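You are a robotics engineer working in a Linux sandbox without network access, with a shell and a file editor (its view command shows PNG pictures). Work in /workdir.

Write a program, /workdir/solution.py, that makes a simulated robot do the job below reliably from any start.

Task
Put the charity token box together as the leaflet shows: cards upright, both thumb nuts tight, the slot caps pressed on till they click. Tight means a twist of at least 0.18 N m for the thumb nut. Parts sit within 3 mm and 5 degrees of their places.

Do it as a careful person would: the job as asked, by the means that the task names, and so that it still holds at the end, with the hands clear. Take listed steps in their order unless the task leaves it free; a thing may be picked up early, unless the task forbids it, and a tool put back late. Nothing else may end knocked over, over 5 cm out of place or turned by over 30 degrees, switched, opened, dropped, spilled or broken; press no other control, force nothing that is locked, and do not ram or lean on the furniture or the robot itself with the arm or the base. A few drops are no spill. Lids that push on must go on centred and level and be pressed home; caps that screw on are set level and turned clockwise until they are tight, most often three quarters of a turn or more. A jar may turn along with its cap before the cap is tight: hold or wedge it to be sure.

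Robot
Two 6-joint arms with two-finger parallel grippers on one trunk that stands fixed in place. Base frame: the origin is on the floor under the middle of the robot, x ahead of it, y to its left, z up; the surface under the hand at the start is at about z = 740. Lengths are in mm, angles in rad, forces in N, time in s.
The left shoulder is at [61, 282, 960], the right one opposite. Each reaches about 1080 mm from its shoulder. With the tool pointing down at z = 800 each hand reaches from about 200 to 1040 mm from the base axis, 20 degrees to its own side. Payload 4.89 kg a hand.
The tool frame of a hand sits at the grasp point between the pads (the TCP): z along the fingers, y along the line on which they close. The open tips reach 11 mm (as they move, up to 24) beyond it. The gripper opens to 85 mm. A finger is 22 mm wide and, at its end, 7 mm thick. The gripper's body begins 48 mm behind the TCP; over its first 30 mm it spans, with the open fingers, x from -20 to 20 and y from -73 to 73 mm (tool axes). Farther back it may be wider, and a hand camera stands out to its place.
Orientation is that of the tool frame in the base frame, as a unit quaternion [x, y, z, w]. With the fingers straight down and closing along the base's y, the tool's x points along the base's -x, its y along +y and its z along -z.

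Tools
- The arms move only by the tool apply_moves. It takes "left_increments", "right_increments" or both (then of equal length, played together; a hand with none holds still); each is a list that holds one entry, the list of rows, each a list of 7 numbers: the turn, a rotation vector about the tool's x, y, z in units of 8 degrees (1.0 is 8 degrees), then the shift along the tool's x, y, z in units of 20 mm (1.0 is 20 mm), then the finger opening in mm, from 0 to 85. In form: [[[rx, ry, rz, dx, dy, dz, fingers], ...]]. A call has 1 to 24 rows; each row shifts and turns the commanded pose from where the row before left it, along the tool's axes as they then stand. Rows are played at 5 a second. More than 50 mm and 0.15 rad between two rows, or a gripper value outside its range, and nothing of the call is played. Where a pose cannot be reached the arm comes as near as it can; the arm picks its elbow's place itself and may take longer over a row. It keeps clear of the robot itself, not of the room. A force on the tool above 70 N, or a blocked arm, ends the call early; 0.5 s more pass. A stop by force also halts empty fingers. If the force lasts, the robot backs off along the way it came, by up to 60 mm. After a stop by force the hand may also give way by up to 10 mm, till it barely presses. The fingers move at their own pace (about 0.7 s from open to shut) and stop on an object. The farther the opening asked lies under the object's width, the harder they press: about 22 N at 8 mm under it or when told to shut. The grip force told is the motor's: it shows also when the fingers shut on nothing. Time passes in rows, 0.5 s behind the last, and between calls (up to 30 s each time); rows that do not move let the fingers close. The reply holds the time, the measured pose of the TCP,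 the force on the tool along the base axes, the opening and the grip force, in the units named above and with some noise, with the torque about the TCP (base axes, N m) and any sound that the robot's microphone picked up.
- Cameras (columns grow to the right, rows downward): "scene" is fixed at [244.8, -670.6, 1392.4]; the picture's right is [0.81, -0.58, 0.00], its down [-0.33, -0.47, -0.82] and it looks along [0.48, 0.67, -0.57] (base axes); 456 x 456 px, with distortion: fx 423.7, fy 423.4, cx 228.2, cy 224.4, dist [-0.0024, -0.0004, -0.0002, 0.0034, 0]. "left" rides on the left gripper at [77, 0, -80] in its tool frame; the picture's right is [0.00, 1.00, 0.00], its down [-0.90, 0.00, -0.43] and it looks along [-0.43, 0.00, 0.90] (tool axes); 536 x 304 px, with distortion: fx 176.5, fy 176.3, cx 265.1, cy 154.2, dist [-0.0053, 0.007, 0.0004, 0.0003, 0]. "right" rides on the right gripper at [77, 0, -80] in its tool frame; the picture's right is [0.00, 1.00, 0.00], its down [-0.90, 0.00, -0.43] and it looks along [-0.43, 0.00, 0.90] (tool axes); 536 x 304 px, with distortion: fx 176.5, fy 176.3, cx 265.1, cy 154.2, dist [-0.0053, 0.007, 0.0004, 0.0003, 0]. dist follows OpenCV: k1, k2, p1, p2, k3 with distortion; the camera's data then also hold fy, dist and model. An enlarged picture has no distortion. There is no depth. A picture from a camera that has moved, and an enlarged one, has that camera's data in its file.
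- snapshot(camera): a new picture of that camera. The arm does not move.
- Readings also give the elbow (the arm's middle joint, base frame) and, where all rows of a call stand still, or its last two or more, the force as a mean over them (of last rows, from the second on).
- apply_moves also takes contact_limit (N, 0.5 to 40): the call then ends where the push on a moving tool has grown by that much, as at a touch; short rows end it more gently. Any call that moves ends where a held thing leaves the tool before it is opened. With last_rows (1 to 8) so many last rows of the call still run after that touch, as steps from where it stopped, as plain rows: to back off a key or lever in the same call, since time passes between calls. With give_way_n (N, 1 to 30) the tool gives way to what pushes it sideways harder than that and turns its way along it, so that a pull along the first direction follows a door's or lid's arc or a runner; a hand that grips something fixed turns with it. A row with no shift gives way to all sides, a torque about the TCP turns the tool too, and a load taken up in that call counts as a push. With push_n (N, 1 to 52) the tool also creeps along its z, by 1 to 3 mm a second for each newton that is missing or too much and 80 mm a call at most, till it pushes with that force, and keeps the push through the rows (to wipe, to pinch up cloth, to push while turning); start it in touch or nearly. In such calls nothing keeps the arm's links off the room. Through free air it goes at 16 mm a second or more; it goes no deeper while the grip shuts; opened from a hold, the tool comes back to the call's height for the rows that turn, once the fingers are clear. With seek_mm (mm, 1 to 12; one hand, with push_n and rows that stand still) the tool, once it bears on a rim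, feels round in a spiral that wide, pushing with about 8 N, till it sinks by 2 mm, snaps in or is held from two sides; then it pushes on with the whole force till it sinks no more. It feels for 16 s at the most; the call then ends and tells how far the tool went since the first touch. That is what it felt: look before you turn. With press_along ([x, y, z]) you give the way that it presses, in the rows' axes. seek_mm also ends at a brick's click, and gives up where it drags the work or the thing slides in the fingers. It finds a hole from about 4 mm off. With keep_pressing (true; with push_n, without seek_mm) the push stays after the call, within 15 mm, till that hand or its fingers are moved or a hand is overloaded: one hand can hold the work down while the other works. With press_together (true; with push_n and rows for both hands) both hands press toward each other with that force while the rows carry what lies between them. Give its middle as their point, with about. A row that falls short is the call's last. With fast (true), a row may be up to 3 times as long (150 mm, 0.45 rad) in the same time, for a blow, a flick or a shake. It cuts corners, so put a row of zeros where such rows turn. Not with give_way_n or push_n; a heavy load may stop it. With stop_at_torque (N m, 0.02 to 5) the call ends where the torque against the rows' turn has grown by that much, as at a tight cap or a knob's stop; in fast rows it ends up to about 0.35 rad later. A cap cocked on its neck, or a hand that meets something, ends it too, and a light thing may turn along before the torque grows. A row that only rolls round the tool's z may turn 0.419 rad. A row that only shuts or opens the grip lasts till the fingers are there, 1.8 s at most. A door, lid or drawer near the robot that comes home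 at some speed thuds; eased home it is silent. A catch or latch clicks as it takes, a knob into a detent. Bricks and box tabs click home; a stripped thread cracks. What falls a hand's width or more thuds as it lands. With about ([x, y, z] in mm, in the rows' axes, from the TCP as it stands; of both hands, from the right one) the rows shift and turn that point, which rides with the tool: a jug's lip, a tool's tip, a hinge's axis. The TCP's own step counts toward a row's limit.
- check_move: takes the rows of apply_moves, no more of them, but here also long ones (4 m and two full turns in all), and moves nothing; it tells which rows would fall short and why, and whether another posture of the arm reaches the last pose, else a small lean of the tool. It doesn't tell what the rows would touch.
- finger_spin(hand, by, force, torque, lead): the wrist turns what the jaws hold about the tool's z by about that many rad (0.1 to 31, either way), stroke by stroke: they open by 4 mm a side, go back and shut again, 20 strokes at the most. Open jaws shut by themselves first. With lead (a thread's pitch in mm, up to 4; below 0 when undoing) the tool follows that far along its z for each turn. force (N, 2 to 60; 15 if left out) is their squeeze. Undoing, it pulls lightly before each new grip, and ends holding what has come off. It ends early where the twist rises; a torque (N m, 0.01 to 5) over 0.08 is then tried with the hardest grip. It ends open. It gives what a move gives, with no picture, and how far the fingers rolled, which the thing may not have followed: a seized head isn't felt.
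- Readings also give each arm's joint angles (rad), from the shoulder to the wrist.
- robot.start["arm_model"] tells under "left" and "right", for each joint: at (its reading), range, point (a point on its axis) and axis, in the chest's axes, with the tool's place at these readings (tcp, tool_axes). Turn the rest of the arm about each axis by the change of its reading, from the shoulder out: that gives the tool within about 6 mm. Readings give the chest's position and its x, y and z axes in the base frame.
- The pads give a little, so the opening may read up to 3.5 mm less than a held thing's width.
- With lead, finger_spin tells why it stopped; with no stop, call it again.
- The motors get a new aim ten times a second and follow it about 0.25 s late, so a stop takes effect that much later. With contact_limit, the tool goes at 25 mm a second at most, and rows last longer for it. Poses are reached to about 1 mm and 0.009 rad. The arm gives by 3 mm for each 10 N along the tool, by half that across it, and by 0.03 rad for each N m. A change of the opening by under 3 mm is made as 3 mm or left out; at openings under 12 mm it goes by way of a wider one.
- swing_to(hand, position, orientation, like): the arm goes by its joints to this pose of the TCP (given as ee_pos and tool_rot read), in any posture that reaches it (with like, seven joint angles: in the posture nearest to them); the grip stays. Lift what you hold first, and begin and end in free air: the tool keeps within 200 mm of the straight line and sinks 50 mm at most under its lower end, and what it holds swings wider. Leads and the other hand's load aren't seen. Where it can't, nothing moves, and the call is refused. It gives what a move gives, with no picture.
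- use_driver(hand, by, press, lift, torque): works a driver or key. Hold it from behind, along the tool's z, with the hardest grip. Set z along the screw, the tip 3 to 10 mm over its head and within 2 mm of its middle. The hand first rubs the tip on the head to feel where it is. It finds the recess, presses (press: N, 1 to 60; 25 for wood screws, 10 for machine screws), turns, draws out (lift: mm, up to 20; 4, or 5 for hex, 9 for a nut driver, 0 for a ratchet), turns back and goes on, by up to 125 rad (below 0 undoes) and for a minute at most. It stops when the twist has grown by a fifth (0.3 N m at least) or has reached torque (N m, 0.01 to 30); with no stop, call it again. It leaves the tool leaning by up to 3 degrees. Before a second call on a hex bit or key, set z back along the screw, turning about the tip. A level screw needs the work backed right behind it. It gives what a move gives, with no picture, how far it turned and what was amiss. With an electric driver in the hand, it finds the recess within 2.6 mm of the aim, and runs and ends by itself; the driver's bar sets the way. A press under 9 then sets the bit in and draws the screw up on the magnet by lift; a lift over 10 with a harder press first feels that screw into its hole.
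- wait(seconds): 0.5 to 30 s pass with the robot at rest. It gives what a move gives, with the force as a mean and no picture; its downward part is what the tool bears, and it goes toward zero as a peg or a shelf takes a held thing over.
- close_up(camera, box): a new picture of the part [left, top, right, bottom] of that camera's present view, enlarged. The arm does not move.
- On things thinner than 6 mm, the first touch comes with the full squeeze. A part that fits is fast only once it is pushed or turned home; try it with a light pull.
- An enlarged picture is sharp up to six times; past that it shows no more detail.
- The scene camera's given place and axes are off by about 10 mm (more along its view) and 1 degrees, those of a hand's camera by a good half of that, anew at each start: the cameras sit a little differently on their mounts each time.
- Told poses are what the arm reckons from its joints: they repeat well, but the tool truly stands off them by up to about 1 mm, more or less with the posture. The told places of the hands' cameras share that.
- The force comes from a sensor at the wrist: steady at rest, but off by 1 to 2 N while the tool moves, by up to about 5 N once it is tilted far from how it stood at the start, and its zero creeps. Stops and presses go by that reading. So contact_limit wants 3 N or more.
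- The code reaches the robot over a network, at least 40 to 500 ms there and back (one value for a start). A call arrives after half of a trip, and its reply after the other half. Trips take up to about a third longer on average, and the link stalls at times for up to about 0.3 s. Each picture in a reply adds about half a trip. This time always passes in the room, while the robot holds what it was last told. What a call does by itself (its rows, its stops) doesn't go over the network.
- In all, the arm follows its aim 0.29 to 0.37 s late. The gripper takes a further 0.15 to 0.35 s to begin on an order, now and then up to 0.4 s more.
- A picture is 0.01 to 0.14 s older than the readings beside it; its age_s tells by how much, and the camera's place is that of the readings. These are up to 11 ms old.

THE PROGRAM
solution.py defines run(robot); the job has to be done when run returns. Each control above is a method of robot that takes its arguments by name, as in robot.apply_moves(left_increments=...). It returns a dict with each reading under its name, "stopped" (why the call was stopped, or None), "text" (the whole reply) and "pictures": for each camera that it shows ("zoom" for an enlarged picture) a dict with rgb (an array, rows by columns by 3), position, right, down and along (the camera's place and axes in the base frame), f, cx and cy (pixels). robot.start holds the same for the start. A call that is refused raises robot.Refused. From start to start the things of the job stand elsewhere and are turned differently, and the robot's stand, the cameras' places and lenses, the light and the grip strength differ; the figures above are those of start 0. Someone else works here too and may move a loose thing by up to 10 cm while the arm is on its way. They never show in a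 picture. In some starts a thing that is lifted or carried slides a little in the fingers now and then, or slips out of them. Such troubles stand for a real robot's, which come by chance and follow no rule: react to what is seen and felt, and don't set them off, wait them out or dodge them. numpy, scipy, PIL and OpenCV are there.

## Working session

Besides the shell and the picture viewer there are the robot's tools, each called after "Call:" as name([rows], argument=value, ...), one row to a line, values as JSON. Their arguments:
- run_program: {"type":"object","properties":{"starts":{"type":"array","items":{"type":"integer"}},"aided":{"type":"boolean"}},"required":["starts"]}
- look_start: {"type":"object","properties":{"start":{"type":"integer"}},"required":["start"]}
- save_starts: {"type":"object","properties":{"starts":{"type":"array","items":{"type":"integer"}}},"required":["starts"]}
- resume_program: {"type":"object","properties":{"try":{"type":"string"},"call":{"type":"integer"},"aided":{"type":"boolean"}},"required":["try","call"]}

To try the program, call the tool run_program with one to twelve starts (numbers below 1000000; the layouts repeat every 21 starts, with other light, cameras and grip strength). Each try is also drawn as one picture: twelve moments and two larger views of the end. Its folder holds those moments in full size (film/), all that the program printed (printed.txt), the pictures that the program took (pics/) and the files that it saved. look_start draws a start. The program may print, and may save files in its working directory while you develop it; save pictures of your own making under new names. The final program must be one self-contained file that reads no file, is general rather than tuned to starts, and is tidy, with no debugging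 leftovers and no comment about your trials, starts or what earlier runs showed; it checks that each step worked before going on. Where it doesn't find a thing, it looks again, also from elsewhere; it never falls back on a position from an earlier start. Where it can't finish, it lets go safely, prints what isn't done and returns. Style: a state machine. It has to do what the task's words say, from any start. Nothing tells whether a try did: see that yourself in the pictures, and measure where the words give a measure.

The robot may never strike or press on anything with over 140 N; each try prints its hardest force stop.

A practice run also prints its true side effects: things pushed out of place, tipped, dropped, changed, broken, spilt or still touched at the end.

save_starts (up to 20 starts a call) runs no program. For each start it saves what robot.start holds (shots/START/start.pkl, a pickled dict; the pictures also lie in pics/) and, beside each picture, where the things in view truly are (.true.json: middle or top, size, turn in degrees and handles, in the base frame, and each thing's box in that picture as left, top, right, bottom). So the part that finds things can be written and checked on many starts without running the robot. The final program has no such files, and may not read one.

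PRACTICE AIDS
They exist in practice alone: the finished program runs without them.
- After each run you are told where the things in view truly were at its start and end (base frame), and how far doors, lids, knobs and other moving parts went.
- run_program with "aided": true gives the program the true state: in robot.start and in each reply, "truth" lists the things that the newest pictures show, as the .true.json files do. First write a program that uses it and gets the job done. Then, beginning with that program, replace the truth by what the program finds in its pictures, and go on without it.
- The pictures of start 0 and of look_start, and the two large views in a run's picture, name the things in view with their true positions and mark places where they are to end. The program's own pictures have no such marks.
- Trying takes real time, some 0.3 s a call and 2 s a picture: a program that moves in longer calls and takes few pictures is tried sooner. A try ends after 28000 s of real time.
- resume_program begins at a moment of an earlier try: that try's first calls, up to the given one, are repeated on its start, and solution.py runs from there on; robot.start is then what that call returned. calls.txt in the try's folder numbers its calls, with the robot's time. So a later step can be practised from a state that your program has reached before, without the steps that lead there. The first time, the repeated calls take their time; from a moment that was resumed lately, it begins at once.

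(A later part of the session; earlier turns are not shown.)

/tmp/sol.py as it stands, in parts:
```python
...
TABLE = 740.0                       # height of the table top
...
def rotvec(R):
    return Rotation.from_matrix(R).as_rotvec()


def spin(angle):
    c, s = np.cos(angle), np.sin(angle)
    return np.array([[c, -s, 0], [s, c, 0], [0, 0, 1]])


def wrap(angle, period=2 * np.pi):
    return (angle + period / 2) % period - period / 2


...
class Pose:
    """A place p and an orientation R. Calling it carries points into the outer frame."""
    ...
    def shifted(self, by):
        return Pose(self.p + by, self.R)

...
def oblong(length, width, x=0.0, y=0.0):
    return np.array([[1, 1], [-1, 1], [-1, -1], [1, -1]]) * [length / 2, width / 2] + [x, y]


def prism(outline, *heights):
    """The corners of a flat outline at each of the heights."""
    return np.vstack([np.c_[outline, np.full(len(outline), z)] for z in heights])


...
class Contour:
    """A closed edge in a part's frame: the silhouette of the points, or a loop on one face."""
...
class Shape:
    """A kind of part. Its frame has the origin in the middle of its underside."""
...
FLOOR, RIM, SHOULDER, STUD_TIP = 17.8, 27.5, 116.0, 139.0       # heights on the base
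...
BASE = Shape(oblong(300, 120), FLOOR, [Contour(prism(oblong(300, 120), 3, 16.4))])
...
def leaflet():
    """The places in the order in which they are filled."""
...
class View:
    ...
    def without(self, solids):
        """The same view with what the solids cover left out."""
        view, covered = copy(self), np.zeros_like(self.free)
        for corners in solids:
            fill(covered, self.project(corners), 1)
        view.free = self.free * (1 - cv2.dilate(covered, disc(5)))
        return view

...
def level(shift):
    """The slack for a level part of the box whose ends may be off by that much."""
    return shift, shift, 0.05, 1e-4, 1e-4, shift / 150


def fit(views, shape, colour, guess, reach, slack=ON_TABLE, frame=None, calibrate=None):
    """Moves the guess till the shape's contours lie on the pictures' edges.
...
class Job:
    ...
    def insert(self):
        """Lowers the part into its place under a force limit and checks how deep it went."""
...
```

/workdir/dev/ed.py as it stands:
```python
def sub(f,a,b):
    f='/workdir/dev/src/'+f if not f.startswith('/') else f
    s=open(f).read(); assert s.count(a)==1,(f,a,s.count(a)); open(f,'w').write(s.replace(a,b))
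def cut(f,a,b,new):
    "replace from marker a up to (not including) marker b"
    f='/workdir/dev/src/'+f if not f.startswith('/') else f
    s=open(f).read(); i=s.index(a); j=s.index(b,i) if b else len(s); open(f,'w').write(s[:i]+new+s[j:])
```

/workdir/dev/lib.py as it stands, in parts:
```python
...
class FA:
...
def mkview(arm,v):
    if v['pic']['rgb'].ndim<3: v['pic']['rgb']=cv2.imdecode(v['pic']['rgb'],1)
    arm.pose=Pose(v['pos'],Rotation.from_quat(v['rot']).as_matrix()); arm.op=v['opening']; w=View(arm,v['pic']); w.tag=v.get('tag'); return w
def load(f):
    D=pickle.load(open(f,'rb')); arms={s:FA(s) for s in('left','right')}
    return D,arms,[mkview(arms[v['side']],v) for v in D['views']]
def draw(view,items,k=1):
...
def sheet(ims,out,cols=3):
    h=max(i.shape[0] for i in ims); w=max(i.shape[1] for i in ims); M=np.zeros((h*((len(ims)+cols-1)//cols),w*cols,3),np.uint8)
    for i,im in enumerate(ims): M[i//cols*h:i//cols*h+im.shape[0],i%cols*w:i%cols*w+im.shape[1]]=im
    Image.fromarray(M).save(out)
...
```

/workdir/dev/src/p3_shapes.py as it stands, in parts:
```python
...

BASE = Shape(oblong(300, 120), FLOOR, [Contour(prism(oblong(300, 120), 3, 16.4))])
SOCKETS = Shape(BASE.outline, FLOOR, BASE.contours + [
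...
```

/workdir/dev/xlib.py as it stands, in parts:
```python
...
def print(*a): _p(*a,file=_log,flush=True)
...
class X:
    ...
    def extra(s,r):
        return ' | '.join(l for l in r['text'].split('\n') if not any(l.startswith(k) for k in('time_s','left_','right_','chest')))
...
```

```bash
cd /workdir; grep "fit BASE" runs/020_start26/log.txt | cut -c1-250; grep -A1 -E "\[(locate|align)\]" runs/020_start26/log.txt | grep "fit SOCKETS" | head -14 | cut -c1-170; grep -E "^==" runs/020_start26/log.txt | head -9; grep -A45 "== red card" runs/020_start10/log.txt | cut -c1-200
```

```text
    fit BASE green #32 sup=0.89 at=[830.82 207.76 740.09] d=[ 2.82 -0.24  0.09] r=[ 0.    0.   -1.12] mount [7.59 2.38 1.06] [ 2.55 -9.39 -4.99]
    fit BASE green #32 sup=0.89 at=[830.82 207.76 740.09] d=[-0.   -0.    0.09] r=[0. 0. 0.] mount [7.6  2.38 1.06] [ 2.54 -9.4  -5.03]
    fit BASE green #47 sup=0.86 at=[831.28 207.92 740.14] d=[0.46 0.16 0.14] r=[ 0.   -0.    0.12] mount [1.55 3.56 1.35] [ -4.45  -2.   -12.41]
    fit BASE green #47 sup=0.86 at=[831.28 207.92 740.13] d=[ 0.   -0.    0.13] r=[ 0. -0.  0.] mount [1.54 3.56 1.35] [ -4.45  -1.95 -12.49]
    fit SOCKETS green #50 sup=0.58 at=[831.79 208.77 740.  ] d=[ 0.51  0.85 -0.  ] r=[-0.    0.   -0.29] TRUE-est=[-0.8 -0.8 -0.5] yaw0.3 tilt0
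    fit SOCKETS green #57 sup=0.59 at=[831.71 208.42 740.  ] d=[ 0.43  0.5  -0.  ] r=[-0.    0.   -0.06] TRUE-est=[-0.7 -0.4 -0.5] yaw0.1 tilt0
    fit SOCKETS green #68 sup=0.58 at=[831.83 208.78 740.  ] d=[ 0.55  0.86 -0.  ] r=[-0.    0.   -0.34] TRUE-est=[-0.8 -0.8 -0.5] yaw0.3 tilt0
    fit SOCKETS green #75 sup=0.57 at=[831.66 208.67 740.  ] d=[ 0.38  0.75 -0.  ] r=[ 0.    0.   -0.01] TRUE-est=[-0.7 -0.7 -0.5] yaw0.0 tilt0
    fit SOCKETS green #86 sup=0.57 at=[831.65 208.38 740.  ] d=[ 0.37  0.46 -0.  ] r=[-0.   0.  -0.2] TRUE-est=[-0.7 -0.4 -0.5] yaw0.2 tilt0
    fit SOCKETS green #93 sup=0.57 at=[831.61 208.73 740.  ] d=[ 0.33  0.81 -0.  ] r=[ 0.    0.   -0.26] TRUE-est=[-0.6 -0.7 -0.5] yaw0.3 tilt0
    fit SOCKETS green #112 sup=0.39 at=[828.48 204.84 740.  ] d=[-2.8  -3.08  0.  ] r=[ 0.   -0.   -0.09] TRUE-est=[ 2.5  3.2 -0.5] yaw0.1 tilt0
    fit SOCKETS green #121 sup=0.57 at=[831.39 208.41 740.  ] d=[ 0.16  0.39 -0.  ] r=[-0.    0.   -0.19] TRUE-est=[-0.4 -0.4 -0.5] yaw0.1 tilt0
    fit SOCKETS green #132 sup=0.58 at=[828.82 202.07 740.  ] d=[-2.42 -5.95 -0.  ] r=[ 0.   -0.   -0.35] TRUE-est=[ 2.2  5.9 -0.5] yaw0.3 tilt0
    fit SOCKETS green #141 sup=0.52 at=[831.71 202.31 740.  ] d=[ 0.42 -5.76  0.  ] r=[0.  0.  0.1] TRUE-est=[-0.7  5.7 -0.5] yaw-0.2 tilt0
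    fit SOCKETS green #149 sup=0.70 at=[828.98 201.92 740.  ] d=[-2.3  -6.15 -0.  ] r=[-0.   -0.   -0.47] TRUE-est=[ 2.   6.1 -0.5] yaw0.4 tilt0
    fit SOCKETS green #158 sup=0.68 at=[829.13 202.07 740.  ] d=[-2.21 -6.1  -0.  ] r=[-0.   -0.   -0.45] TRUE-est=[ 1.9  5.9 -0.5] yaw0.4 tilt0
    fit SOCKETS green #169 sup=0.53 at=[829.56 201.95 740.  ] d=[-1.77 -6.22  0.  ] r=[-0.   -0.    0.69] TRUE-est=[ 1.4  6.1 -0.5] yaw-0.7 tilt0
    fit SOCKETS green #178 sup=0.64 at=[828.51 202.03 740.  ] d=[-2.6  -6.04 -0.  ] r=[ 0.    0.   -0.35] TRUE-est=[ 2.5  6.  -0.5] yaw0.3 tilt0
== blue card from [858.6  -70.71 745.01] left lean 10/10 w 4 cost 23 cpu 0.0
== yellow card from [ 859.97 -112.92  745.  ] left lean 15/15 w 4 cost 25 cpu 0.0
== red card from [856.33 -29.26 745.  ] left lean 0/0 w 4 cost 13 cpu 0.1
== tube behind the red card from [695.42 596.72 740.  ] left lean 0/0 w 50 cost 7 cpu 1.0
== tube behind the yellow card from [941.43 530.52 740.  ] left lean 0/0 w 50 cost 8 cpu 0.8
== tube behind the yellow card from [941.74 530.37 740.  ] left lean 0/0 w 50 cost 8 cpu 0.8
== tube behind the blue card from [955.75 370.31 740.  ] left lean 0/0 w 50 cost 9 cpu 0.7
== tube behind the blue card from [955.37 370.11 740.  ] left lean 0/0 w 50 cost 9 cpu 0.7
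== top plate from [687.72 341.47 740.  ] left lean 0/0 w 61 cost 24 cpu 0.1
== red card from [809.42 -36.93 745.  ] left lean 20/20 w 4 cost 33 cpu 0.1
  [locate] #84 t=139.2
    fit SOCKETS green #88 sup=0.65 at=[784.68 160.45 740.  ] d=[0.12 0.02 0.  ] r=[ 0.   -0.   -0.66] TRUE-est=[ 0.3  0.5 -0.5] yaw0.6 tilt0
  [pick] #88 t=148.1
    fit CARD red #90 sup=0.99 at=[811.02 -37.51 745.  ] d=[ 0.91  0.05 -0.  ] r=[0.   0.   0.03] TRUE-est=[-1.  -0.5  0. ] yaw-0.2 tilt0
    #92 apply_moves t=154.4 ['contact_limit'] p=[807.3, -38.4, 796.2] F=[0.0, 0.3, 0.9] T=[-0.06, 0.04, -0.02] op=22.0 
  [carry] #93 t=155.7
    route 21 rows, heights [19, 61, 51, 49, 49, 50, 52] cpu 0.1
  [align] #94 t=160.8
    fit SOCKETS green #95 sup=0.61 at=[784.31 160.53 740.  ] d=[-0.25  0.1   0.  ] r=[ 0.  -0.   0.5] TRUE-est=[ 0.7  0.5 -0.5] yaw-0.5 tilt0
    fit SOCKETS green #96 sup=0.56 at=[784.55 159.65 740.02] d=[-0.01 -0.78  0.02] r=[-0.   -0.   -0.04] TRUE-est=[ 0.4  1.3 -0.5] yaw0.0 tilt0
    fit CARD red #95 sup=1.00 at=[742.47  89.6  784.73] d=[-1.5   0.24 -0.62] r=[-0.03 -0.14  0.09] TRUE-est=[ 0.6  2.2 -1.7] yaw-0.2 tilt0
    fit CARD red #95 sup=1.00 at=[742.83  89.83 784.2 ] d=[-2.84  0.63 -4.89] r=[-0.15 -0.34  0.44] TRUE-est=[ 0.3  1.8 -1.2] yaw0.1 tilt0
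    fit CARD red #95 sup=0.70 at=[742.32  89.53 772.4 ] d=[-0.75  0.07  1.58] r=[ 0.01  0.21 -0.04] TRUE-est=[ 0.7  2.4 10.6] yaw-0.3 tilt0
    fit CARD red #95 sup=0.74 at=[742.72  89.33 771.69] d=[-2.44  0.49 -2.37] r=[-0.1  -0.59  0.31] TRUE-est=[ 0.4  2.2 11.3] yaw0.0 tilt0
    fit CARD red #95 sup=0.44 at=[742.45  89.12 764.06] d=[-1.72  0.19  0.17] r=[-0.02 -0.48  0.03] TRUE-est=[ 0.6  2.5 18.9] yaw-0.2 tilt0
    fit CARD red #96 sup=1.00 at=[742.5   88.44 784.61] d=[-2.55  0.22 -0.11] r=[-0.09 -1.19  0.25] TRUE-est=[ 0.6  2.9 -1.6] yaw-0.0 tilt0
  [insert] #96 t=160.8
    #99 apply_moves t=164.8 ['contact_limit'] p=[742.6, 95.9, 818.8] F=[0.0, -1.2, 0.8] T=[0.18, 0.01, -0.03] op=4.0 stopped in row 4 (left hand): TOUCH
  [align] #100 t=165.7
    fit SOCKETS green #101 sup=0.61 at=[784.29 160.24 740.  ] d=[-0.27 -0.19  0.  ] r=[ 0.   -0.    0.41] TRUE-est=[ 0.7  0.8 -0.5] yaw-0.4 tilt0
    fit SOCKETS green #102 sup=0.55 at=[784.53 159.77 740.02] d=[-0.03 -0.66  0.02] r=[-0.   -0.   -0.08] TRUE-est=[ 0.5  1.2 -0.5] yaw0.1 tilt0
    fit CARD red #101 sup=1.00 at=[743.02  90.16 781.04] d=[ 0.69 -0.01 -0.04] r=[0.07 0.46 0.37] TRUE-est=[ 1.   2.2 -1. ] yaw0.4 tilt2
    fit CARD red #101 sup=1.00 at=[743.3   90.77 780.59] d=[-0.17  0.3  -4.55] r=[-0.06  0.73  0.36] TRUE-est=[ 0.8  1.7 -0.6] yaw0.3 tilt2
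    fit CARD red #101 sup=0.73 at=[743.02  89.69 771.57] d=[ 0.08 -0.03 -0.4 ] r=[ 0.05 -0.57  0.24] TRUE-est=[1.  2.2 8.4] yaw0.2 tilt2
    fit CARD red #101 sup=0.52 at=[743.19  90.58 768.79] d=[ 0.22  0.18 -2.78] r=[0.01 0.4  0.38] TRUE-est=[ 0.9  1.7 11.2] yaw0.4 tilt2
    fit CARD red #101 sup=0.44 at=[743.09  90.38 761.81] d=[ 0.66  0.06 -0.85] r=[0.04 0.4  0.37] TRUE-est=[ 0.9  1.9 18.2] yaw0.4 tilt2
    fit CARD red #102 sup=1.00 at=[743.03  88.26 782.53] d=[-1.58 -0.07 -0.86] r=[ 0.02 -0.63 -0.07] TRUE-est=[ 1.   3.6 -2.5] yaw-0.1 tilt2
  [insert] #102 t=165.7
    #105 apply_moves t=169.1 ['contact_limit'] p=[743.3, 95.5, 818.9] F=[-0.1, -0.9, 0.5] T=[0.15, 0.03, -0.03] op=4.0 stopped in row 3 (left hand): TOUCH
  [align] #106 t=170.0
    fit SOCKETS green #107 sup=0.65 at=[784.3  160.53 740.  ] d=[-0.26  0.09  0.  ] r=[ 0.   -0.    0.38] TRUE-est=[ 0.7  0.5 -0.5] yaw-0.4 tilt0
    fit SOCKETS green #108 sup=0.56 at=[784.56 159.72 740.01] d=[-0.   -0.71  0.01] r=[-0.   -0.   -0.04] TRUE-est=[ 0.4  1.3 -0.5] yaw0.0 tilt0
    fit CARD red #107 sup=1.00 at=[742.63  91.72 780.51] d=[ 1.26 -0.05  0.42] r=[0.09 1.11 0.37] TRUE-est=[ 0.4  2.8 -1.5] yaw0.2 tilt2
    fit CARD red #107 sup=1.00 at=[742.91  92.35 780.02] d=[ 0.46  0.26 -4.06] r=[-0.03  1.44  0.43] TRUE-est=[ 0.1  2.3 -1. ] yaw0.3 tilt2
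    fit CARD red #107 sup=0.76 at=[742.67  91.12 771.75] d=[ 0.31 -0.03 -0.58] r=[ 0.04 -0.35  0.23] TRUE-est=[0.3 2.7 7.2] yaw0.1 tilt2
    fit CARD red #107 sup=0.76 at=[742.97  91.71 771.15] d=[-0.5   0.3  -4.94] r=[-0.09 -0.18  0.29] TRUE-est=[0.1 2.2 7.9] yaw0.1 tilt2
    fit CARD red #107 sup=0.40 at=[742.73  91.74 762.  ] d=[ 0.82  0.05 -1.01] r=[0.02 0.49 0.32] TRUE-est=[ 0.3  2.5 17. ] yaw0.2 tilt2
    fit CARD red #108 sup=1.00 at=[743.02  87.99 783.75] d=[-3.3   0.19 -1.5 ] r=[-0.01 -1.47  0.18] TRUE-est=[ 0.   5.4 -4.7] yaw0.0 tilt2
  [insert] #108 t=170.0
    #111 apply_moves t=173.9 ['contact_limit'] p=[742.9, 97.1, 817.9] F=[0.0, -0.9, 1.1] T=[0.14, -0.01, -0.01] op=4.0 stopped in row 3 (left hand): TOUCH
  [align] #112 t=174.8
    fit SOCKETS green #113 sup=0.62 at=[784.28 160.46 740.  ] d=[-0.28  0.02  0.  ] r=[ 0.   -0.    0.44] TRUE-est=[ 0.7  0.5 -0.5] yaw-0.5 tilt0
    fit SOCKETS green #114 sup=0.59 at=[784.56 159.74 740.01] d=[ 0.   -0.69  0.01] r=[-0.   -0.   -0.12] TRUE-est=[ 0.4  1.3 -0.5] yaw0.1 tilt0
    fit CARD red #113 sup=1.00 at=[742.43  93.79 777.8 ] d=[ 4.6  -0.46  1.59] r=[0.17 2.43 0.44] TRUE-est=[ 0.6  3.3 -1.8] yaw1.1 tilt4
    fit CARD red #113 sup=1.00 at=[742.65  94.22 777.37] d=[ 3.7  -0.2  -2.91] r=[0.09 2.23 0.43] TRUE-est=[ 0.4  2.8 -1.4] yaw1.1 tilt4
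```

```bash
cd /workdir; grep -A34 "== top plate" runs/020_start6/log.txt | cut -c1-330 | head -36
```

```text
== top plate from [943.47 140.64 739.99] left lean 5/5 w 61 cost 61 cpu 0.0
  [locate] #162 t=303.5
    fit SOCKETS green #166 sup=0.61 at=[792.46  45.47 740.  ] d=[-1.31  1.02  0.  ] r=[ 0.   -0.    0.14] TRUE-est=[ 0.5 -1.5 -0.5] yaw-0.1 tilt0
  [pick] #166 t=311.1
    fit PLATE white #168 sup=0.60 at=[951.36 140.43 739.99] d=[ 7.99  0.2  -0.  ] r=[-0.   -0.    0.05] TRUE-est=[-18.4  89.6   0. ] yaw-0.6 tilt0
    #170 apply_moves t=319.3 ['contact_limit'] p=[951.3, 142.2, 761.9] F=[0.2, 0.6, 0.0] T=[-0.09, -0.01, 0.02] op=79.2 
  [carry] #171 t=321.1
    route 24 rows, heights [12, 51, 90, 129, 148, 150, 163, 164] cpu 0.2
  [align] #172 t=327.1
    fit SOCKETS green #173 sup=0.65 at=[793.07  45.62 740.  ] d=[-0.71  1.17  0.  ] r=[ 0.   -0.   -0.04] TRUE-est=[-0.1 -1.6 -0.5] yaw0.0 tilt0
    fit SOCKETS green #174 sup=0.00 at=[793.77  44.45 740.  ] d=[0. 0. 0.] r=[0. 0. 0.] TRUE-est=[-0.8 -0.4 -0.5] yaw-0.0 tilt0
    fit PLATE white #174 sup=0.20 at=[811.15  44.77 896.2 ] d=[-0.45  0.29 -0.45] r=[-0.07  0.77  1.57] TRUE-est=[ 4.9 90.1 -0.2] yaw0.5 tilt0
    fit PLATE white #174 sup=0.16 at=[811.18  44.82 889.41] d=[-0.68  0.29  1.32] r=[-0.04 -3.08 -0.1 ] TRUE-est=[ 4.8 90.5  6.6] yaw-1.3 tilt0
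    fit PLATE white #174 sup=0.13 at=[810.86  44.5  887.15] d=[-0.08  0.56 -1.37] r=[-0.1  -2.39 -0.38] TRUE-est=[ 5.1 90.7  8.9] yaw-1.5 tilt0
    fit PLATE white #174 sup=0.09 at=[811.46  43.31 880.79] d=[ 0.95 -0.06  0.09] r=[ 0.01  0.47 -0.09] TRUE-est=[ 4.5 91.6 15.2] yaw-1.2 tilt0
    fit PLATE white #174 sup=0.09 at=[811.15  45.15 877.4 ] d=[-0.72  0.29 -1.69] r=[-0.1  -0.04  0.58] TRUE-est=[ 4.9 89.8 18.6] yaw-0.5 tilt0
  [insert] #174 t=327.1
    #177 apply_moves t=333.9 ['contact_limit'] p=[812.2, 45.6, 894.6] F=[0.4, -0.3, -1.4] T=[-0.09, 0.02, -0.02] op=61.2 stopped in row 8 (left hand): TOUCH
    #178 apply_moves t=339.9 ['push_n', 'press_along', 'seek_mm'] p=[811.7, 44.3, 883.2] F=[0.3, -0.1, 0.9] T=[0.02, 0.06, 0.0] op=61.2 the left tool went since the first touch: [-0.7, -1.2, -8.5] | stopped in row 3 (left hand): it sank and bears again, or is held from two sides; the commanded pose is now the measured one
  [align] #179 t=341.5
    fit SOCKETS green #180 sup=0.57 at=[792.56  45.64 740.  ] d=[-1.21  1.19  0.  ] r=[ 0.   -0.    0.36] TRUE-est=[ 0.4 -1.6 -0.5] yaw-0.4 tilt0
    fit SOCKETS green #181 sup=0.00 at=[793.77  44.45 740.  ] d=[0. 0. 0.] r=[0. 0. 0.] TRUE-est=[-0.8 -0.4 -0.5] yaw-0.0 tilt0
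    fit PLATE white #181 sup=0.19 at=[812.57  43.95 891.48] d=[ 0.1  -0.39  1.41] r=[ 0.04 -1.33 -0.25] TRUE-est=[ 3.5 91.2  1.5] yaw-0.3 tilt0
    fit PLATE white #181 sup=0.17 at=[811.94  42.33 888.49] d=[ 1.9   0.16 -0.45] r=[-0.05 -4.    0.42] TRUE-est=[ 4.1 93.1  4.5] yaw0.3 tilt0
    fit PLATE white #181 sup=0.14 at=[812.1   43.87 885.14] d=[ 0.51  0.02 -2.23] r=[-0.05 -3.66  1.25] TRUE-est=[ 3.9 91.5  7.9] yaw1.2 tilt0
    fit PLATE white #181 sup=0.08 at=[811.81  42.66 877.88] d=[1.54 0.31 0.13] r=[-0.1  -0.09  1.04] TRUE-est=[ 4.2 92.4 15.1] yaw1.0 tilt0
    fit PLATE white #181 sup=0.07 at=[811.56  42.11 873.62] d=[ 2.15  0.53 -0.57] r=[-0.16  2.34  1.06] TRUE-est=[ 4.4 92.7 19.4] yaw1.1 tilt0
  [insert] #181 t=341.5
    #184 apply_moves t=347.8 ['contact_limit'] p=[811.4, 44.5, 898.8] F=[-0.1, -0.7, -2.1] T=[-0.29, -0.02, 0.01] op=61.2 stopped in row 6 (left hand): TOUCH
    #185 apply_moves t=351.4 ['push_n', 'press_along', 'seek_mm'] p=[810.9, 44.7, 883.2] F=[0.5, -0.3, 1.1] T=[0.0, 0.0, -0.01] op=61.2 the left tool went since the first touch: [-0.4, 0.4, -13.4] | stopped in row 3 (left hand): it sank and bears again, or is held from two sides; the commanded pose is now the measured one
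  [align] #186 t=353.0
    fit SOCKETS green #187 sup=0.61 at=[792.99  45.53 740.  ] d=[-0.79  1.08  0.  ] r=[ 0.   -0.   -0.06] TRUE-est=[ 0.  -1.5 -0.5] yaw0.1 tilt0
    fit SOCKETS green #188 sup=0.00 at=[793.77  44.45 740.  ] d=[0. 0. 0.] r=[0. 0. 0.] TRUE-est=[-0.8 -0.4 -0.5] yaw-0.0 tilt0
    fit PLATE white #188 sup=0.17 at=[812.44  44.54 890.76] d=[-0.48 -0.57  2.  ] r=[ 0.07 -2.73 -0.18] TRUE-est=[ 3.6 91.7  2.2] yaw-0.4 tilt0
    fit PLATE white #188 sup=0.20 at=[811.82  42.76 887.85] d=[ 1.5  -0.03  0.07] r=[-0.02 -4.94  0.38] TRUE-est=[ 4.2 93.8  5.2] yaw0.1 tilt0
--
```

```bash
cd /workdir; cat > dev/v2.py <<'E'
# v2.py run n:x0,y0,x1,y1 ... : crops with the first fit of each shape drawn
import sys; sys.path.insert(0,'/workdir/dev')
from lib import *
D=pickle.load(open(f'runs/{sys.argv[1]}/data.pkl','rb')); arms={s:FA(s) for s in('left','right')}
for s,(p,R) in D['mounts'].items(): arms[s].mount=Pose(p,R)
ims=[]
for a in sys.argv[2:]:
    n,*box=a.split(':'); i=[k for k,v in enumerate(D['views']) if v['n']==int(n)][0]; v=mkview(arms[D['views'][i]['side']],D['views'][i])
    items={}
    for f in D['fits']:
        if i in f['views']: items.setdefault(f['shape'],(getattr(sol,f['shape']),f['colour'],Pose(*f['guess'])))
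    if box:
        x0,y0,x1,y1=map(int,box[0].split(',')); k=int(536/(x1-x0)); ims.append(draw(v,items.values(),k)[y0*k:y1*k,x0*k:x1*k])
    else: ims.append(draw(v,items.values()))
sheet(ims,'view/v.png',3 if len(ims)>4 else 2)
E
python3 dev/v2.py 020_start10 95 96 96:215,20,322,110 88; cp view/v.png view/v1.png; python3 dev/v2.py 020_start26 32 47 50 112 132 149
```

```text
(no output)
```

View /workdir/view/v1.png

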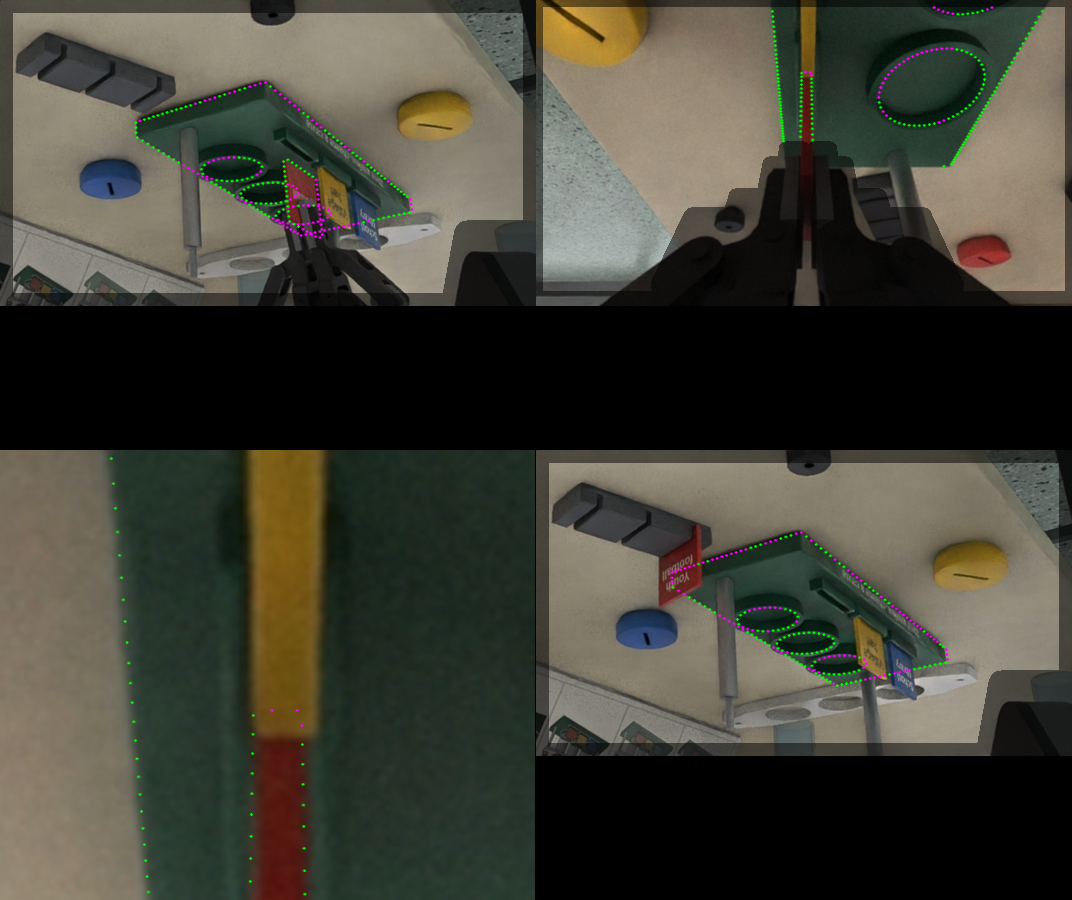

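View /workdir/view/v.png

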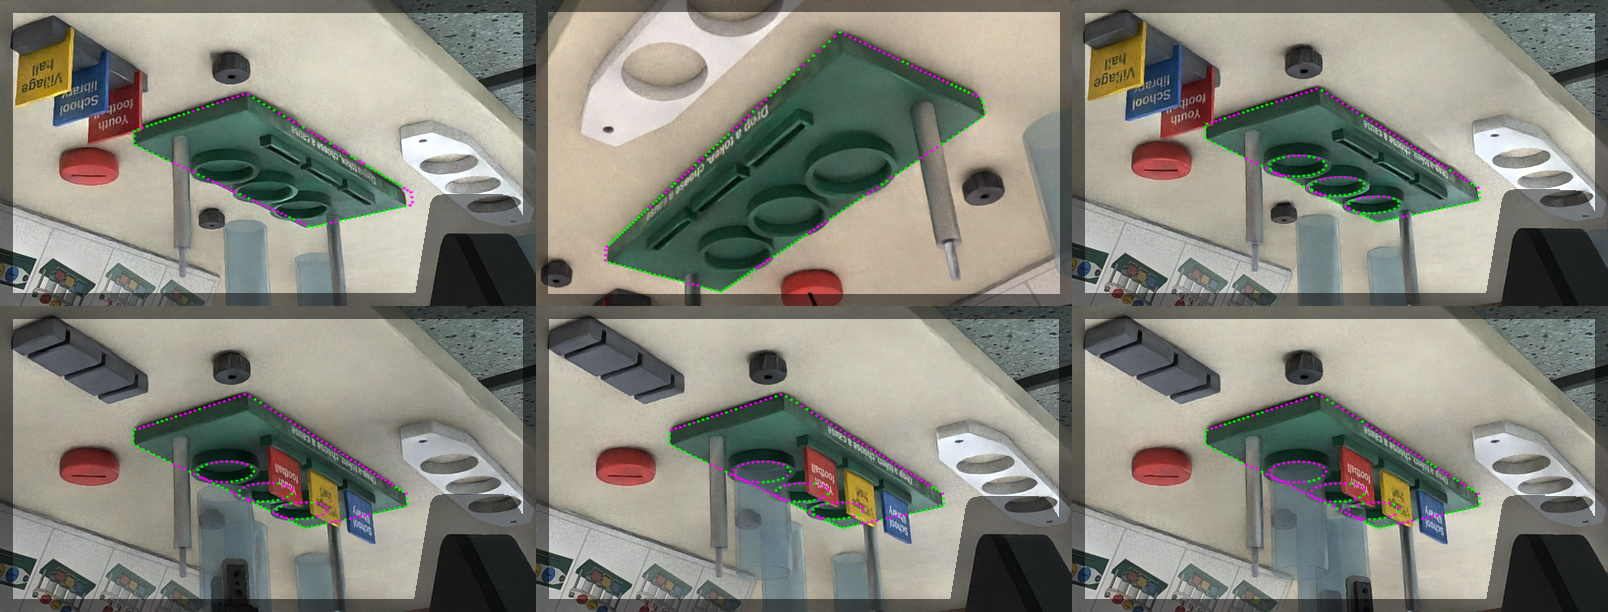

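```bash
cd /workdir; cat > dev/b2.py <<'E'
"calibration with other base models"
import sys; sys.path.insert(0,'/workdir/dev')
from lib import *
def model(L0,W0,z0,L1,W1,z1,extra=None):
    P=np.r_[prism(oblong(L0,W0),z0),prism(oblong(L1,W1),z1)]
    if extra: P=np.r_[P,prism(oblong(*extra[:2]),extra[2])]
    return Shape(oblong(300,120),FLOOR,[Contour(P)])
M={'old':model(300,120,3,300,120,16.4),'z0':model(300,120,0,300,120,16.4),'z0,18':model(300,120,0,300,120,17.8),'z1':model(300,120,1,300,120,17),'299':model(299,119,0,299,119,17.8),'cham':model(300,120,3,300,120,16.4,(297,117,0))}
for n in sys.argv[1:]:
    D=pickle.load(open(f'runs/020_start{n}/data.pkl','rb')); arms={s:FA(s) for s in('left','right')}
    F=[f for f in D['fits'] if f['state']=='calibrate'][1::2]
    for f in F:
        V=[mkview(arms[D['views'][k]['side']],D['views'][k]) for k in f['views']]; arm=V[0].arm
        for name,sh in M.items():
            arm.mount=Pose(*D['mounts'][arm.side]); pose=Pose(*f['pose'])
            pose,s=fit(V,sh,'green',Pose([*pose.p[:2],TABLE],pose.R),5,(30,30,.3,1e-4,1e-4,.3),calibrate=arm)
            far=fit(V[-1:],sh,'green',pose,8,level(8))
            print(n,arm.side[0],f'{name:6s} sup {s:.3f}',pose.p,arm.mount.p,rotvec(arm.mount.R)*1e3,f'far {far[1]:.2f}',(far[0].p-pose.p)[:2])
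E
python3 dev/b2.py 26 10 0 16
```

```text
26 r old    sup 0.888 [830.83 207.76 740.09] [7.6  2.37 1.06] [ 2.55 -9.42 -4.99] far 0.61 [0.24 0.31]
26 r z0     sup 0.895 [830.84 207.85 740.01] [7.85 2.2  1.17] [ 2.14 -9.9  -6.27] far 0.72 [ 0.12 -0.2 ]
26 r z0,18  sup 0.833 [830.58 207.77 740.07] [ 7.68  2.97 -0.41] [ 2.23 -9.75 -5.34] far 0.73 [0.14 0.44]
26 r z1     sup 0.906 [830.74 207.75 739.98] [7.76 2.41 0.62] [ 1.93 -9.68 -6.2 ] far 0.71 [ 0.07 -0.53]
26 r 299    sup 0.897 [830.73 207.51 739.97] [7.96 2.04 1.18] [  1.01 -10.04  -6.99] far 0.76 [0.08 0.26]
26 r cham   sup 0.890 [830.83 207.76 740.07] [7.64 2.33 1.06] [ 2.42 -9.52 -4.95] far 0.61 [-0.3 -0.2]
26 l old    sup 0.859 [831.28 207.92 740.13] [1.53 3.57 1.35] [ -4.43  -1.89 -12.54] far 0.69 [-0.33  2.11]
26 l z0     sup 0.915 [831.32 207.91 740.29] [1.69 3.54 1.15] [ -4.61  -2.45 -12.14] far 0.80 [ 0.01 -0.08]
26 l z0,18  sup 0.896 [831.31 207.89 740.07] [ 1.55  3.85 -0.01] [ -5.43  -1.97 -12.21] far 0.81 [ 1.23 -0.21]
26 l z1     sup 0.909 [831.29 207.93 739.99] [1.66 3.63 0.91] [ -4.89  -2.58 -11.6 ] far 0.79 [-0.05  0.08]
26 l 299    sup 0.900 [831.23 207.85 740.02] [1.61 3.37 1.1 ] [ -5.69  -2.5  -11.62] far 0.76 [ 0.01 -0.12]
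26 l cham   sup 0.872 [831.28 207.93 740.11] [1.57 3.54 1.37] [ -4.48  -2.06 -12.37] far 0.81 [-0.18  1.31]
10 r old    sup 0.872 [784.76 160.01 740.14] [ 0.52  2.37 -1.94] [8.58 1.02 0.4 ] far 0.58 [-1.22  0.31]
10 r z0     sup 0.890 [784.82 160.04 740.12] [ 0.83  2.15 -2.06] [ 7.99  0.61 -1.68] far 0.68 [0.13 0.09]
10 r z0,18  sup 0.868 [784.77 159.87 739.89] [ 1.09  2.71 -3.08] [ 8.12 -0.35 -1.02] far 0.72 [1.08 0.88]
10 r z1     sup 0.882 [784.77 159.98 740.  ] [ 0.46  2.17 -2.5 ] [ 7.32  1.55 -0.98] far 0.53 [-0.15  3.81]
10 r 299    sup 0.885 [784.76 159.9  739.97] [ 0.68  2.33 -1.89] [ 7.75  0.88 -0.76] far 0.65 [-0.1   0.36]
10 r cham   sup 0.882 [784.76 160.01 740.13] [ 0.35  2.22 -1.96] [8.11 1.6  0.21] far 0.59 [-0.57  3.5 ]
10 l old    sup 0.900 [784.56 160.44 739.81] [ 0.35  2.09 -2.31] [-24.54   3.9   -2.3 ] far 0.74 [ 0.03 -0.63]
10 l z0     sup 0.898 [784.66 160.44 740.17] [ 0.91  1.68 -2.77] [-25.94   2.36  -2.34] far 0.63 [ 0.21 -1.11]
10 l z0,18  sup 0.880 [784.67 160.4  740.18] [ 0.47  2.04 -4.07] [-26.7    3.83  -2.47] far 0.76 [ 1.38 -0.27]
10 l z1     sup 0.898 [784.63 160.42 740.02] [ 0.75  1.92 -3.16] [-25.96   2.71  -1.98] far 0.62 [ 0.11 -0.92]
10 l 299    sup 0.898 [784.67 160.43 740.09] [ 0.81  1.85 -2.94] [-26.44   2.52  -1.1 ] far 0.68 [ 0.09 -0.27]
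10 l cham   sup 0.900 [784.56 160.45 739.77] [ 0.54  2.02 -2.28] [-24.7    3.15  -1.86] far 0.71 [ 0.14 -1.29]
0 r old    sup 0.891 [797.57   7.57 740.01] [-2.74  0.35 -0.79] [-4.93 -6.62  8.23] far 0.55 [-0.28  0.46]
0 r z0     sup 0.922 [797.6    7.57 740.12] [-2.36  0.38 -0.91] [-4.98 -7.48  7.68] far 0.74 [-0.04  0.14]
0 r z0,18  sup 0.918 [797.58   7.62 740.08] [-2.16  1.08 -2.19] [-4.68 -8.45  8.43] far 0.75 [0.46 0.32]
0 r z1     sup 0.923 [797.59   7.52 739.94] [-2.63  0.31 -1.3 ] [-5.85 -6.76  7.8 ] far 0.70 [-0.15  1.33]
0 r 299    sup 0.919 [797.56   7.41 739.99] [-2.42  0.6  -0.59] [-5.07 -7.43  8.49] far 0.78 [-0.15  0.26]
0 r cham   sup 0.909 [797.57   7.55 739.96] [-2.8   0.2  -0.77] [-5.39 -6.4   8.13] far 0.55 [-0.15  1.72]
0 l old    sup 0.888 [797.23   7.07 739.86] [-2.44 -0.38 -8.23] [16.17 -1.42  5.46] far 0.57 [-0.88  0.11]
0 l z0     sup 0.905 [797.26   7.07 740.06] [-2.19 -0.41 -8.48] [15.94 -2.31  6.22] far 0.76 [ 0.25 -0.19]
0 l z0,18  sup 0.874 [797.28   7.02 740.13] [-2.35 -0.04 -9.9 ] [15.15 -1.24  4.39] far 0.76 [ 1.6  -0.38]
0 l z1     sup 0.921 [797.24   7.06 739.93] [-2.28 -0.27 -8.94] [15.6  -2.05  6.22] far 0.74 [ 0.13 -0.05]
0 l 299    sup 0.911 [797.26   7.01 740.07] [-2.27 -0.46 -8.68] [14.59 -2.6   7.92] far 0.73 [-0.08 -0.54]
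0 l cham   sup 0.908 [797.23   7.07 739.84] [-2.37 -0.41 -8.22] [16.09 -1.72  5.76] far 0.72 [-0.07 -0.03]
16 r old    sup 0.882 [785.61  10.22 740.08] [ 0.6   0.68 -7.83] [-9.11 -3.15 -3.57] far 0.66 [-1.31  0.2 ]
16 r z0     sup 0.906 [785.62  10.22 740.18] [ 0.66  0.64 -7.92] [-9.32 -3.07 -4.24] far 0.77 [-0.01  0.22]
16 r z0,18  sup 0.892 [785.62  10.16 739.9 ] [ 0.68  0.94 -8.91] [-9.96 -2.95 -4.69] far 0.72 [0.71 0.62]
16 r z1     sup 0.910 [785.61  10.19 740.01] [ 0.68  0.72 -8.34] [-9.73 -3.1  -4.32] far 0.75 [-0.19  0.09]
16 r 299    sup 0.900 [785.6   10.14 740.01] [ 0.35  0.73 -7.72] [-9.99 -1.87 -4.47] far 0.77 [-0.29  0.21]
16 r cham   sup 0.893 [785.61  10.2  740.  ] [ 0.64  0.57 -7.76] [-9.35 -3.21 -3.76] far 0.74 [-0.33  0.25]
16 l old    sup 0.892 [784.81  10.17 739.93] [-4.64  0.81  1.6 ] [13.49  1.54  3.43] far 0.65 [ 0.06 -0.76]
16 l z0     sup 0.886 [784.89  10.15 740.2 ] [-4.08  0.49  1.21] [12.4   0.21  2.55] far 0.58 [ 0.4  -1.91]
16 l z0,18  sup 0.869 [784.89  10.13 740.25] [-4.57  1.16 -0.13] [12.48  1.99  1.94] far 0.60 [ 0.71 -0.45]
16 l z1     sup 0.880 [784.89  10.13 740.11] [-3.81  0.37  0.68] [11.19 -0.73  2.72] far 0.65 [ 0.7 -3.5]
16 l 299    sup 0.890 [784.94  10.2  740.23] [-4.33  0.79  0.89] [12.12  0.96  3.67] far 0.62 [ 0.11 -0.4 ]
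16 l cham   sup 0.890 [784.82  10.16 739.9 ] [-4.39  0.63  1.62] [12.96  0.73  3.48] far 0.61 [ 0.24 -1.7 ]
```

```bash
cd /workdir/dev; python3 - <<'E'
from ed import *
sub('p3_shapes.py','prism(oblong(300, 120), 3, 16.4)','prism(oblong(300, 120), 0, 16.4)')
E
cd ..; python3 dev/v2.py 020_start26 50:125,75,259,175 50:240,75,420,210 47:60,170,240,300 47:280,20,460,150
```

```text
(no output)
```

View /workdir/view/v.png

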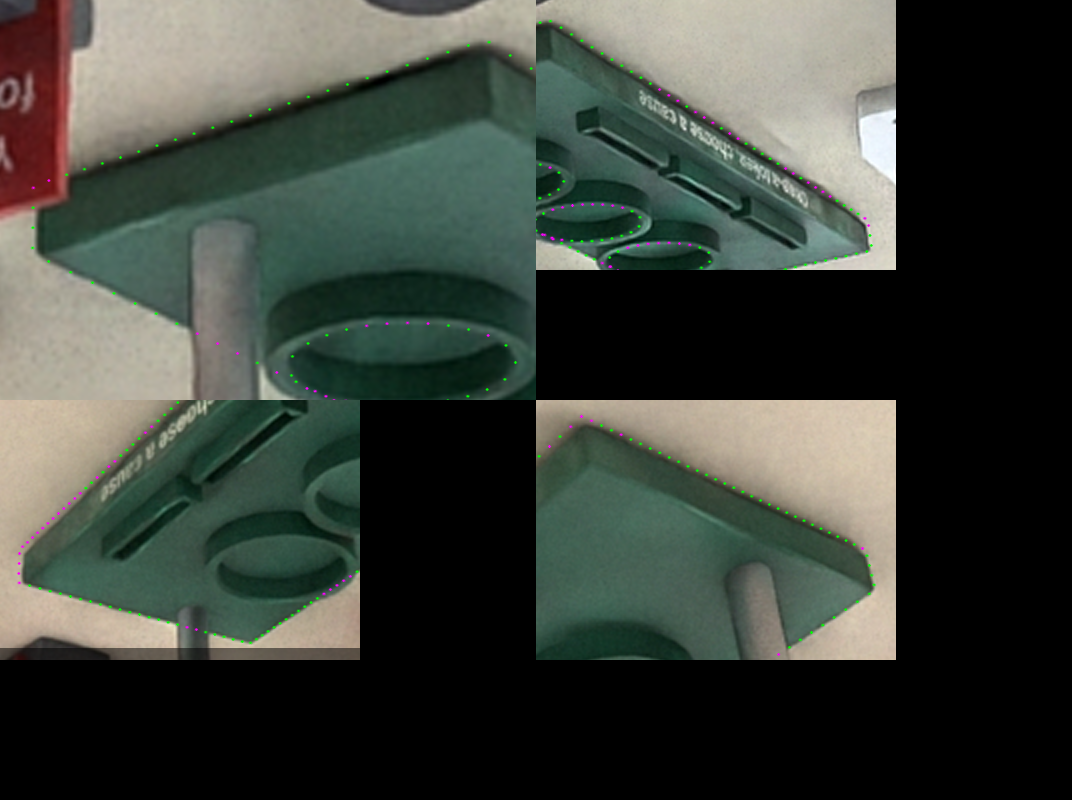

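```bash
cd /workdir; cat > dev/b3.py <<'E'
"calibration and far views with other tints"
import sys; sys.path.insert(0,'/workdir/dev')
from lib import *
def model(z0,z1,t): return Shape(oblong(300,120),FLOOR,[Contour(prism(oblong(300,120),z0,z1),tint=t)])
M={'g0':model(0,16.4,None),'m0':model(0,16.4,(-1.8,1.2,0)),'m1':model(1,17,(-1.8,1.2,0)),'d1':model(1,17,(-1.3,.5,0)),'d0':model(0,17,(-1.3,.5,0))}
for n in sys.argv[1:]:
    D=pickle.load(open(f'runs/020_start{n}/data.pkl','rb')); arms={s:FA(s) for s in('left','right')}
    F=[f for f in D['fits'] if f['state']=='calibrate'][1::2]; mk=cache(lambda k:mkview(arms[D['views'][k]['side']],D['views'][k]))
    W=[f for f in D['fits'] if f['state']=='locate' and f['shape']=='SOCKETS'][:14]
    for name,sh in M.items():
        S=[]
        for f in F:
            V=[mk(k) for k in f['views']]; arm=V[0].arm
            arm.mount=Pose(*D['mounts'][arm.side]); pose=Pose(*f['pose'])
            pose,s=fit(V,sh,'green',Pose([*pose.p[:2],TABLE],pose.R),8,(30,30,.3,1e-4,1e-4,.3),calibrate=arm); S.append(s)
        base=Pose([*pose.p[:2],TABLE],spin(wrap(pose.yaw+np.pi/2,np.pi)-np.pi/2)); R=[]; wrong=[]
        for i,f in enumerate(W):
            v=mk(f['views'][0]).without([(base@p.seat)(p.shape.corners) for p in leaflet()[:i]])
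            q,s=fit([v],sh,'green',base,8,level(8)); R.append([s,np.abs(q(BASE.corners)-base(BASE.corners)).max()])
            if i%4==0:
                for d in([0,68,0],[0,-25,0],[0,25,0],[20,0,0]):
                    g=base.shifted(d); q,s=fit([v],sh,'green',g,8,level(8)); wrong.append(s*(np.abs(q(BASE.corners)-g(BASE.corners)).max()<7))
        R=np.array(R); print(n,name,np.array(S),pose.p,arm.mount.p,'far sup',np.sort(R[:,0])[[0,1,len(R)//2]],'d',np.sort(R[:,1])[[len(R)//2,-2,-1]],'wrong',np.sort(wrong)[-3:],flush=True)
E
python3 dev/b3.py 26 10 0 > /tmp/a.txt & python3 dev/b3.py 19 3 8; wait; cat /tmp/a.txt
```

```text
19 g0 [0.9 0.9] [819.71  59.28 740.33] [-0.3   6.24  8.75] far sup [0.68 0.68 0.76] d [1.46 1.85 1.94] wrong [0.46 0.53 0.61]
19 m0 [0.91 0.91] [819.7   59.29 740.32] [-0.3   6.23  8.76] far sup [0.72 0.73 0.84] d [1.44 1.83 1.94] wrong [0.44 0.62 0.65]
19 m1 [0.91 0.91] [819.67  59.27 740.09] [-0.47  6.38  8.4 ] far sup [0.71 0.73 0.83] d [1.88 2.2  2.34] wrong [0.43 0.62 0.65]
19 d1 [0.91 0.91] [819.67  59.27 740.09] [-0.47  6.38  8.4 ] far sup [0.71 0.73 0.83] d [1.89 2.2  2.34] wrong [0.45 0.62 0.65]
19 d0 [0.9  0.89] [819.7   59.27 740.27] [-0.33  6.38  8.22] far sup [0.7  0.72 0.84] d [1.72 2.08 2.16] wrong [0.41 0.62 0.65]
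3 g0 [0.91 0.89] [826.11 -34.12 740.09] [  3.85  -1.09 -11.32] far sup [0.58 0.66 0.74] d [0.86 4.2  4.27] wrong [0.49 0.53 0.56]
3 m0 [0.92 0.9 ] [826.1  -34.12 740.09] [  3.85  -1.09 -11.31] far sup [0.75 0.76 0.79] d [0.59 0.91 1.09] wrong [0.51 0.51 0.58]
3 m1 [0.92 0.92] [826.09 -34.11 740.09] [  3.87  -0.95 -11.93] far sup [0.72 0.75 0.82] d [0.48 0.97 1.11] wrong [0.51 0.55 0.56]
3 d1 [0.92 0.91] [826.09 -34.11 740.09] [  3.87  -0.95 -11.92] far sup [0.73 0.75 0.81] d [0.48 0.98 1.11] wrong [0.55 0.56 0.56]
3 d0 [0.92 0.9 ] [826.07 -34.13 739.99] [  3.87  -0.91 -11.79] far sup [0.72 0.74 0.8 ] d [0.68 1.44 1.53] wrong [0.5  0.5  0.57]
8 g0 [0.9  0.88] [855.63  94.29 740.32] [ 8.52  0.06 -3.05] far sup [0.67 0.69 0.77] d [1.74 2.38 2.59] wrong [0.47 0.47 0.49]
8 m0 [0.9  0.88] [855.63  94.29 740.31] [ 8.51  0.05 -3.04] far sup [0.77 0.79 0.82] d [1.75 2.3  2.55] wrong [0.52 0.52 0.53]
8 m1 [0.9  0.91] [855.61  94.26 740.25] [ 8.51  0.2  -3.54] far sup [0.76 0.78 0.82] d [1.47 1.69 1.93] wrong [0.51 0.52 0.52]
8 d1 [0.9  0.91] [855.61  94.26 740.24] [ 8.5   0.2  -3.54] far sup [0.76 0.77 0.81] d [1.47 1.63 1.93] wrong [0.52 0.53 0.54]
8 d0 [0.9  0.85] [855.6   94.27 740.2 ] [ 8.43  0.19 -3.5 ] far sup [0.75 0.76 0.78] d [1.9  2.43 2.74] wrong [0.52 0.52 0.53]
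26 g0 [0.9  0.91] [831.32 207.91 740.29] [1.7  3.54 1.15] far sup [0.73 0.73 0.84] d [0.85 4.28 4.55] wrong [0.52 0.56 0.6 ]
26 m0 [0.91 0.92] [831.32 207.92 740.3 ] [1.69 3.53 1.15] far sup [0.8  0.82 0.87] d [1.02 4.42 4.48] wrong [0.52 0.56 0.6 ]
26 m1 [0.91 0.92] [831.29 207.93 740.  ] [1.66 3.62 0.91] far sup [0.73 0.77 0.89] d [1.59 4.19 4.62] wrong [0.52 0.56 0.6 ]
26 d1 [0.91 0.92] [831.29 207.93 740.  ] [1.66 3.62 0.91] far sup [0.73 0.77 0.88] d [1.57 4.16 4.59] wrong [0.51 0.55 0.6 ]
26 d0 [0.88 0.91] [831.31 207.9  740.19] [1.6  3.67 0.67] far sup [0.82 0.82 0.9 ] d [1.12 4.72 4.9 ] wrong [0.51 0.56 0.6 ]
10 g0 [0.89 0.9 ] [784.66 160.44 740.17] [ 0.91  1.68 -2.77] far sup [0.68 0.69 0.8 ] d [0.96 1.59 1.62] wrong [0.51 0.52 0.52]
10 m0 [0.9 0.9] [784.66 160.44 740.17] [ 0.97  1.64 -2.78] far sup [0.74 0.74 0.9 ] d [0.99 1.61 1.93] wrong [0.55 0.57 0.6 ]
10 m1 [0.89 0.9 ] [784.63 160.42 739.96] [ 0.97  1.74 -3.13] far sup [0.68 0.76 0.88] d [0.83 1.32 1.47] wrong [0.55 0.56 0.6 ]
10 d1 [0.89 0.9 ] [784.63 160.42 739.95] [ 0.97  1.73 -3.13] far sup [0.65 0.76 0.87] d [0.86 1.34 1.49] wrong [0.55 0.59 0.59]
10 d0 [0.9 0.9] [784.66 160.43 740.18] [ 0.69  1.87 -3.33] far sup [0.72 0.73 0.9 ] d [0.87 1.9  2.07] wrong [0.55 0.58 0.6 ]
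0 g0 [0.92 0.9 ] [797.26   7.07 740.07] [-2.18 -0.4  -8.48] far sup [0.67 0.75 0.8 ] d [0.78 1.53 1.73] wrong [0.44 0.51 0.56]
0 m0 [0.93 0.91] [797.26   7.07 740.05] [-2.19 -0.42 -8.47] far sup [0.73 0.77 0.83] d [0.77 1.55 1.73] wrong [0.53 0.53 0.59]
0 m1 [0.92 0.93] [797.24   7.06 739.92] [-2.28 -0.28 -8.92] far sup [0.73 0.74 0.81] d [0.4  1.38 1.47] wrong [0.51 0.52 0.6 ]
0 d1 [0.92 0.93] [797.24   7.06 739.92] [-2.29 -0.28 -8.92] far sup [0.74 0.74 0.81] d [0.41 1.41 1.5 ] wrong [0.5  0.52 0.58]
0 d0 [0.92 0.9 ] [797.26   7.05 740.04] [-2.2  -0.23 -9.03] far sup [0.78 0.8  0.84] d [1.35 1.49 1.5 ] wrong [0.51 0.53 0.58]
```

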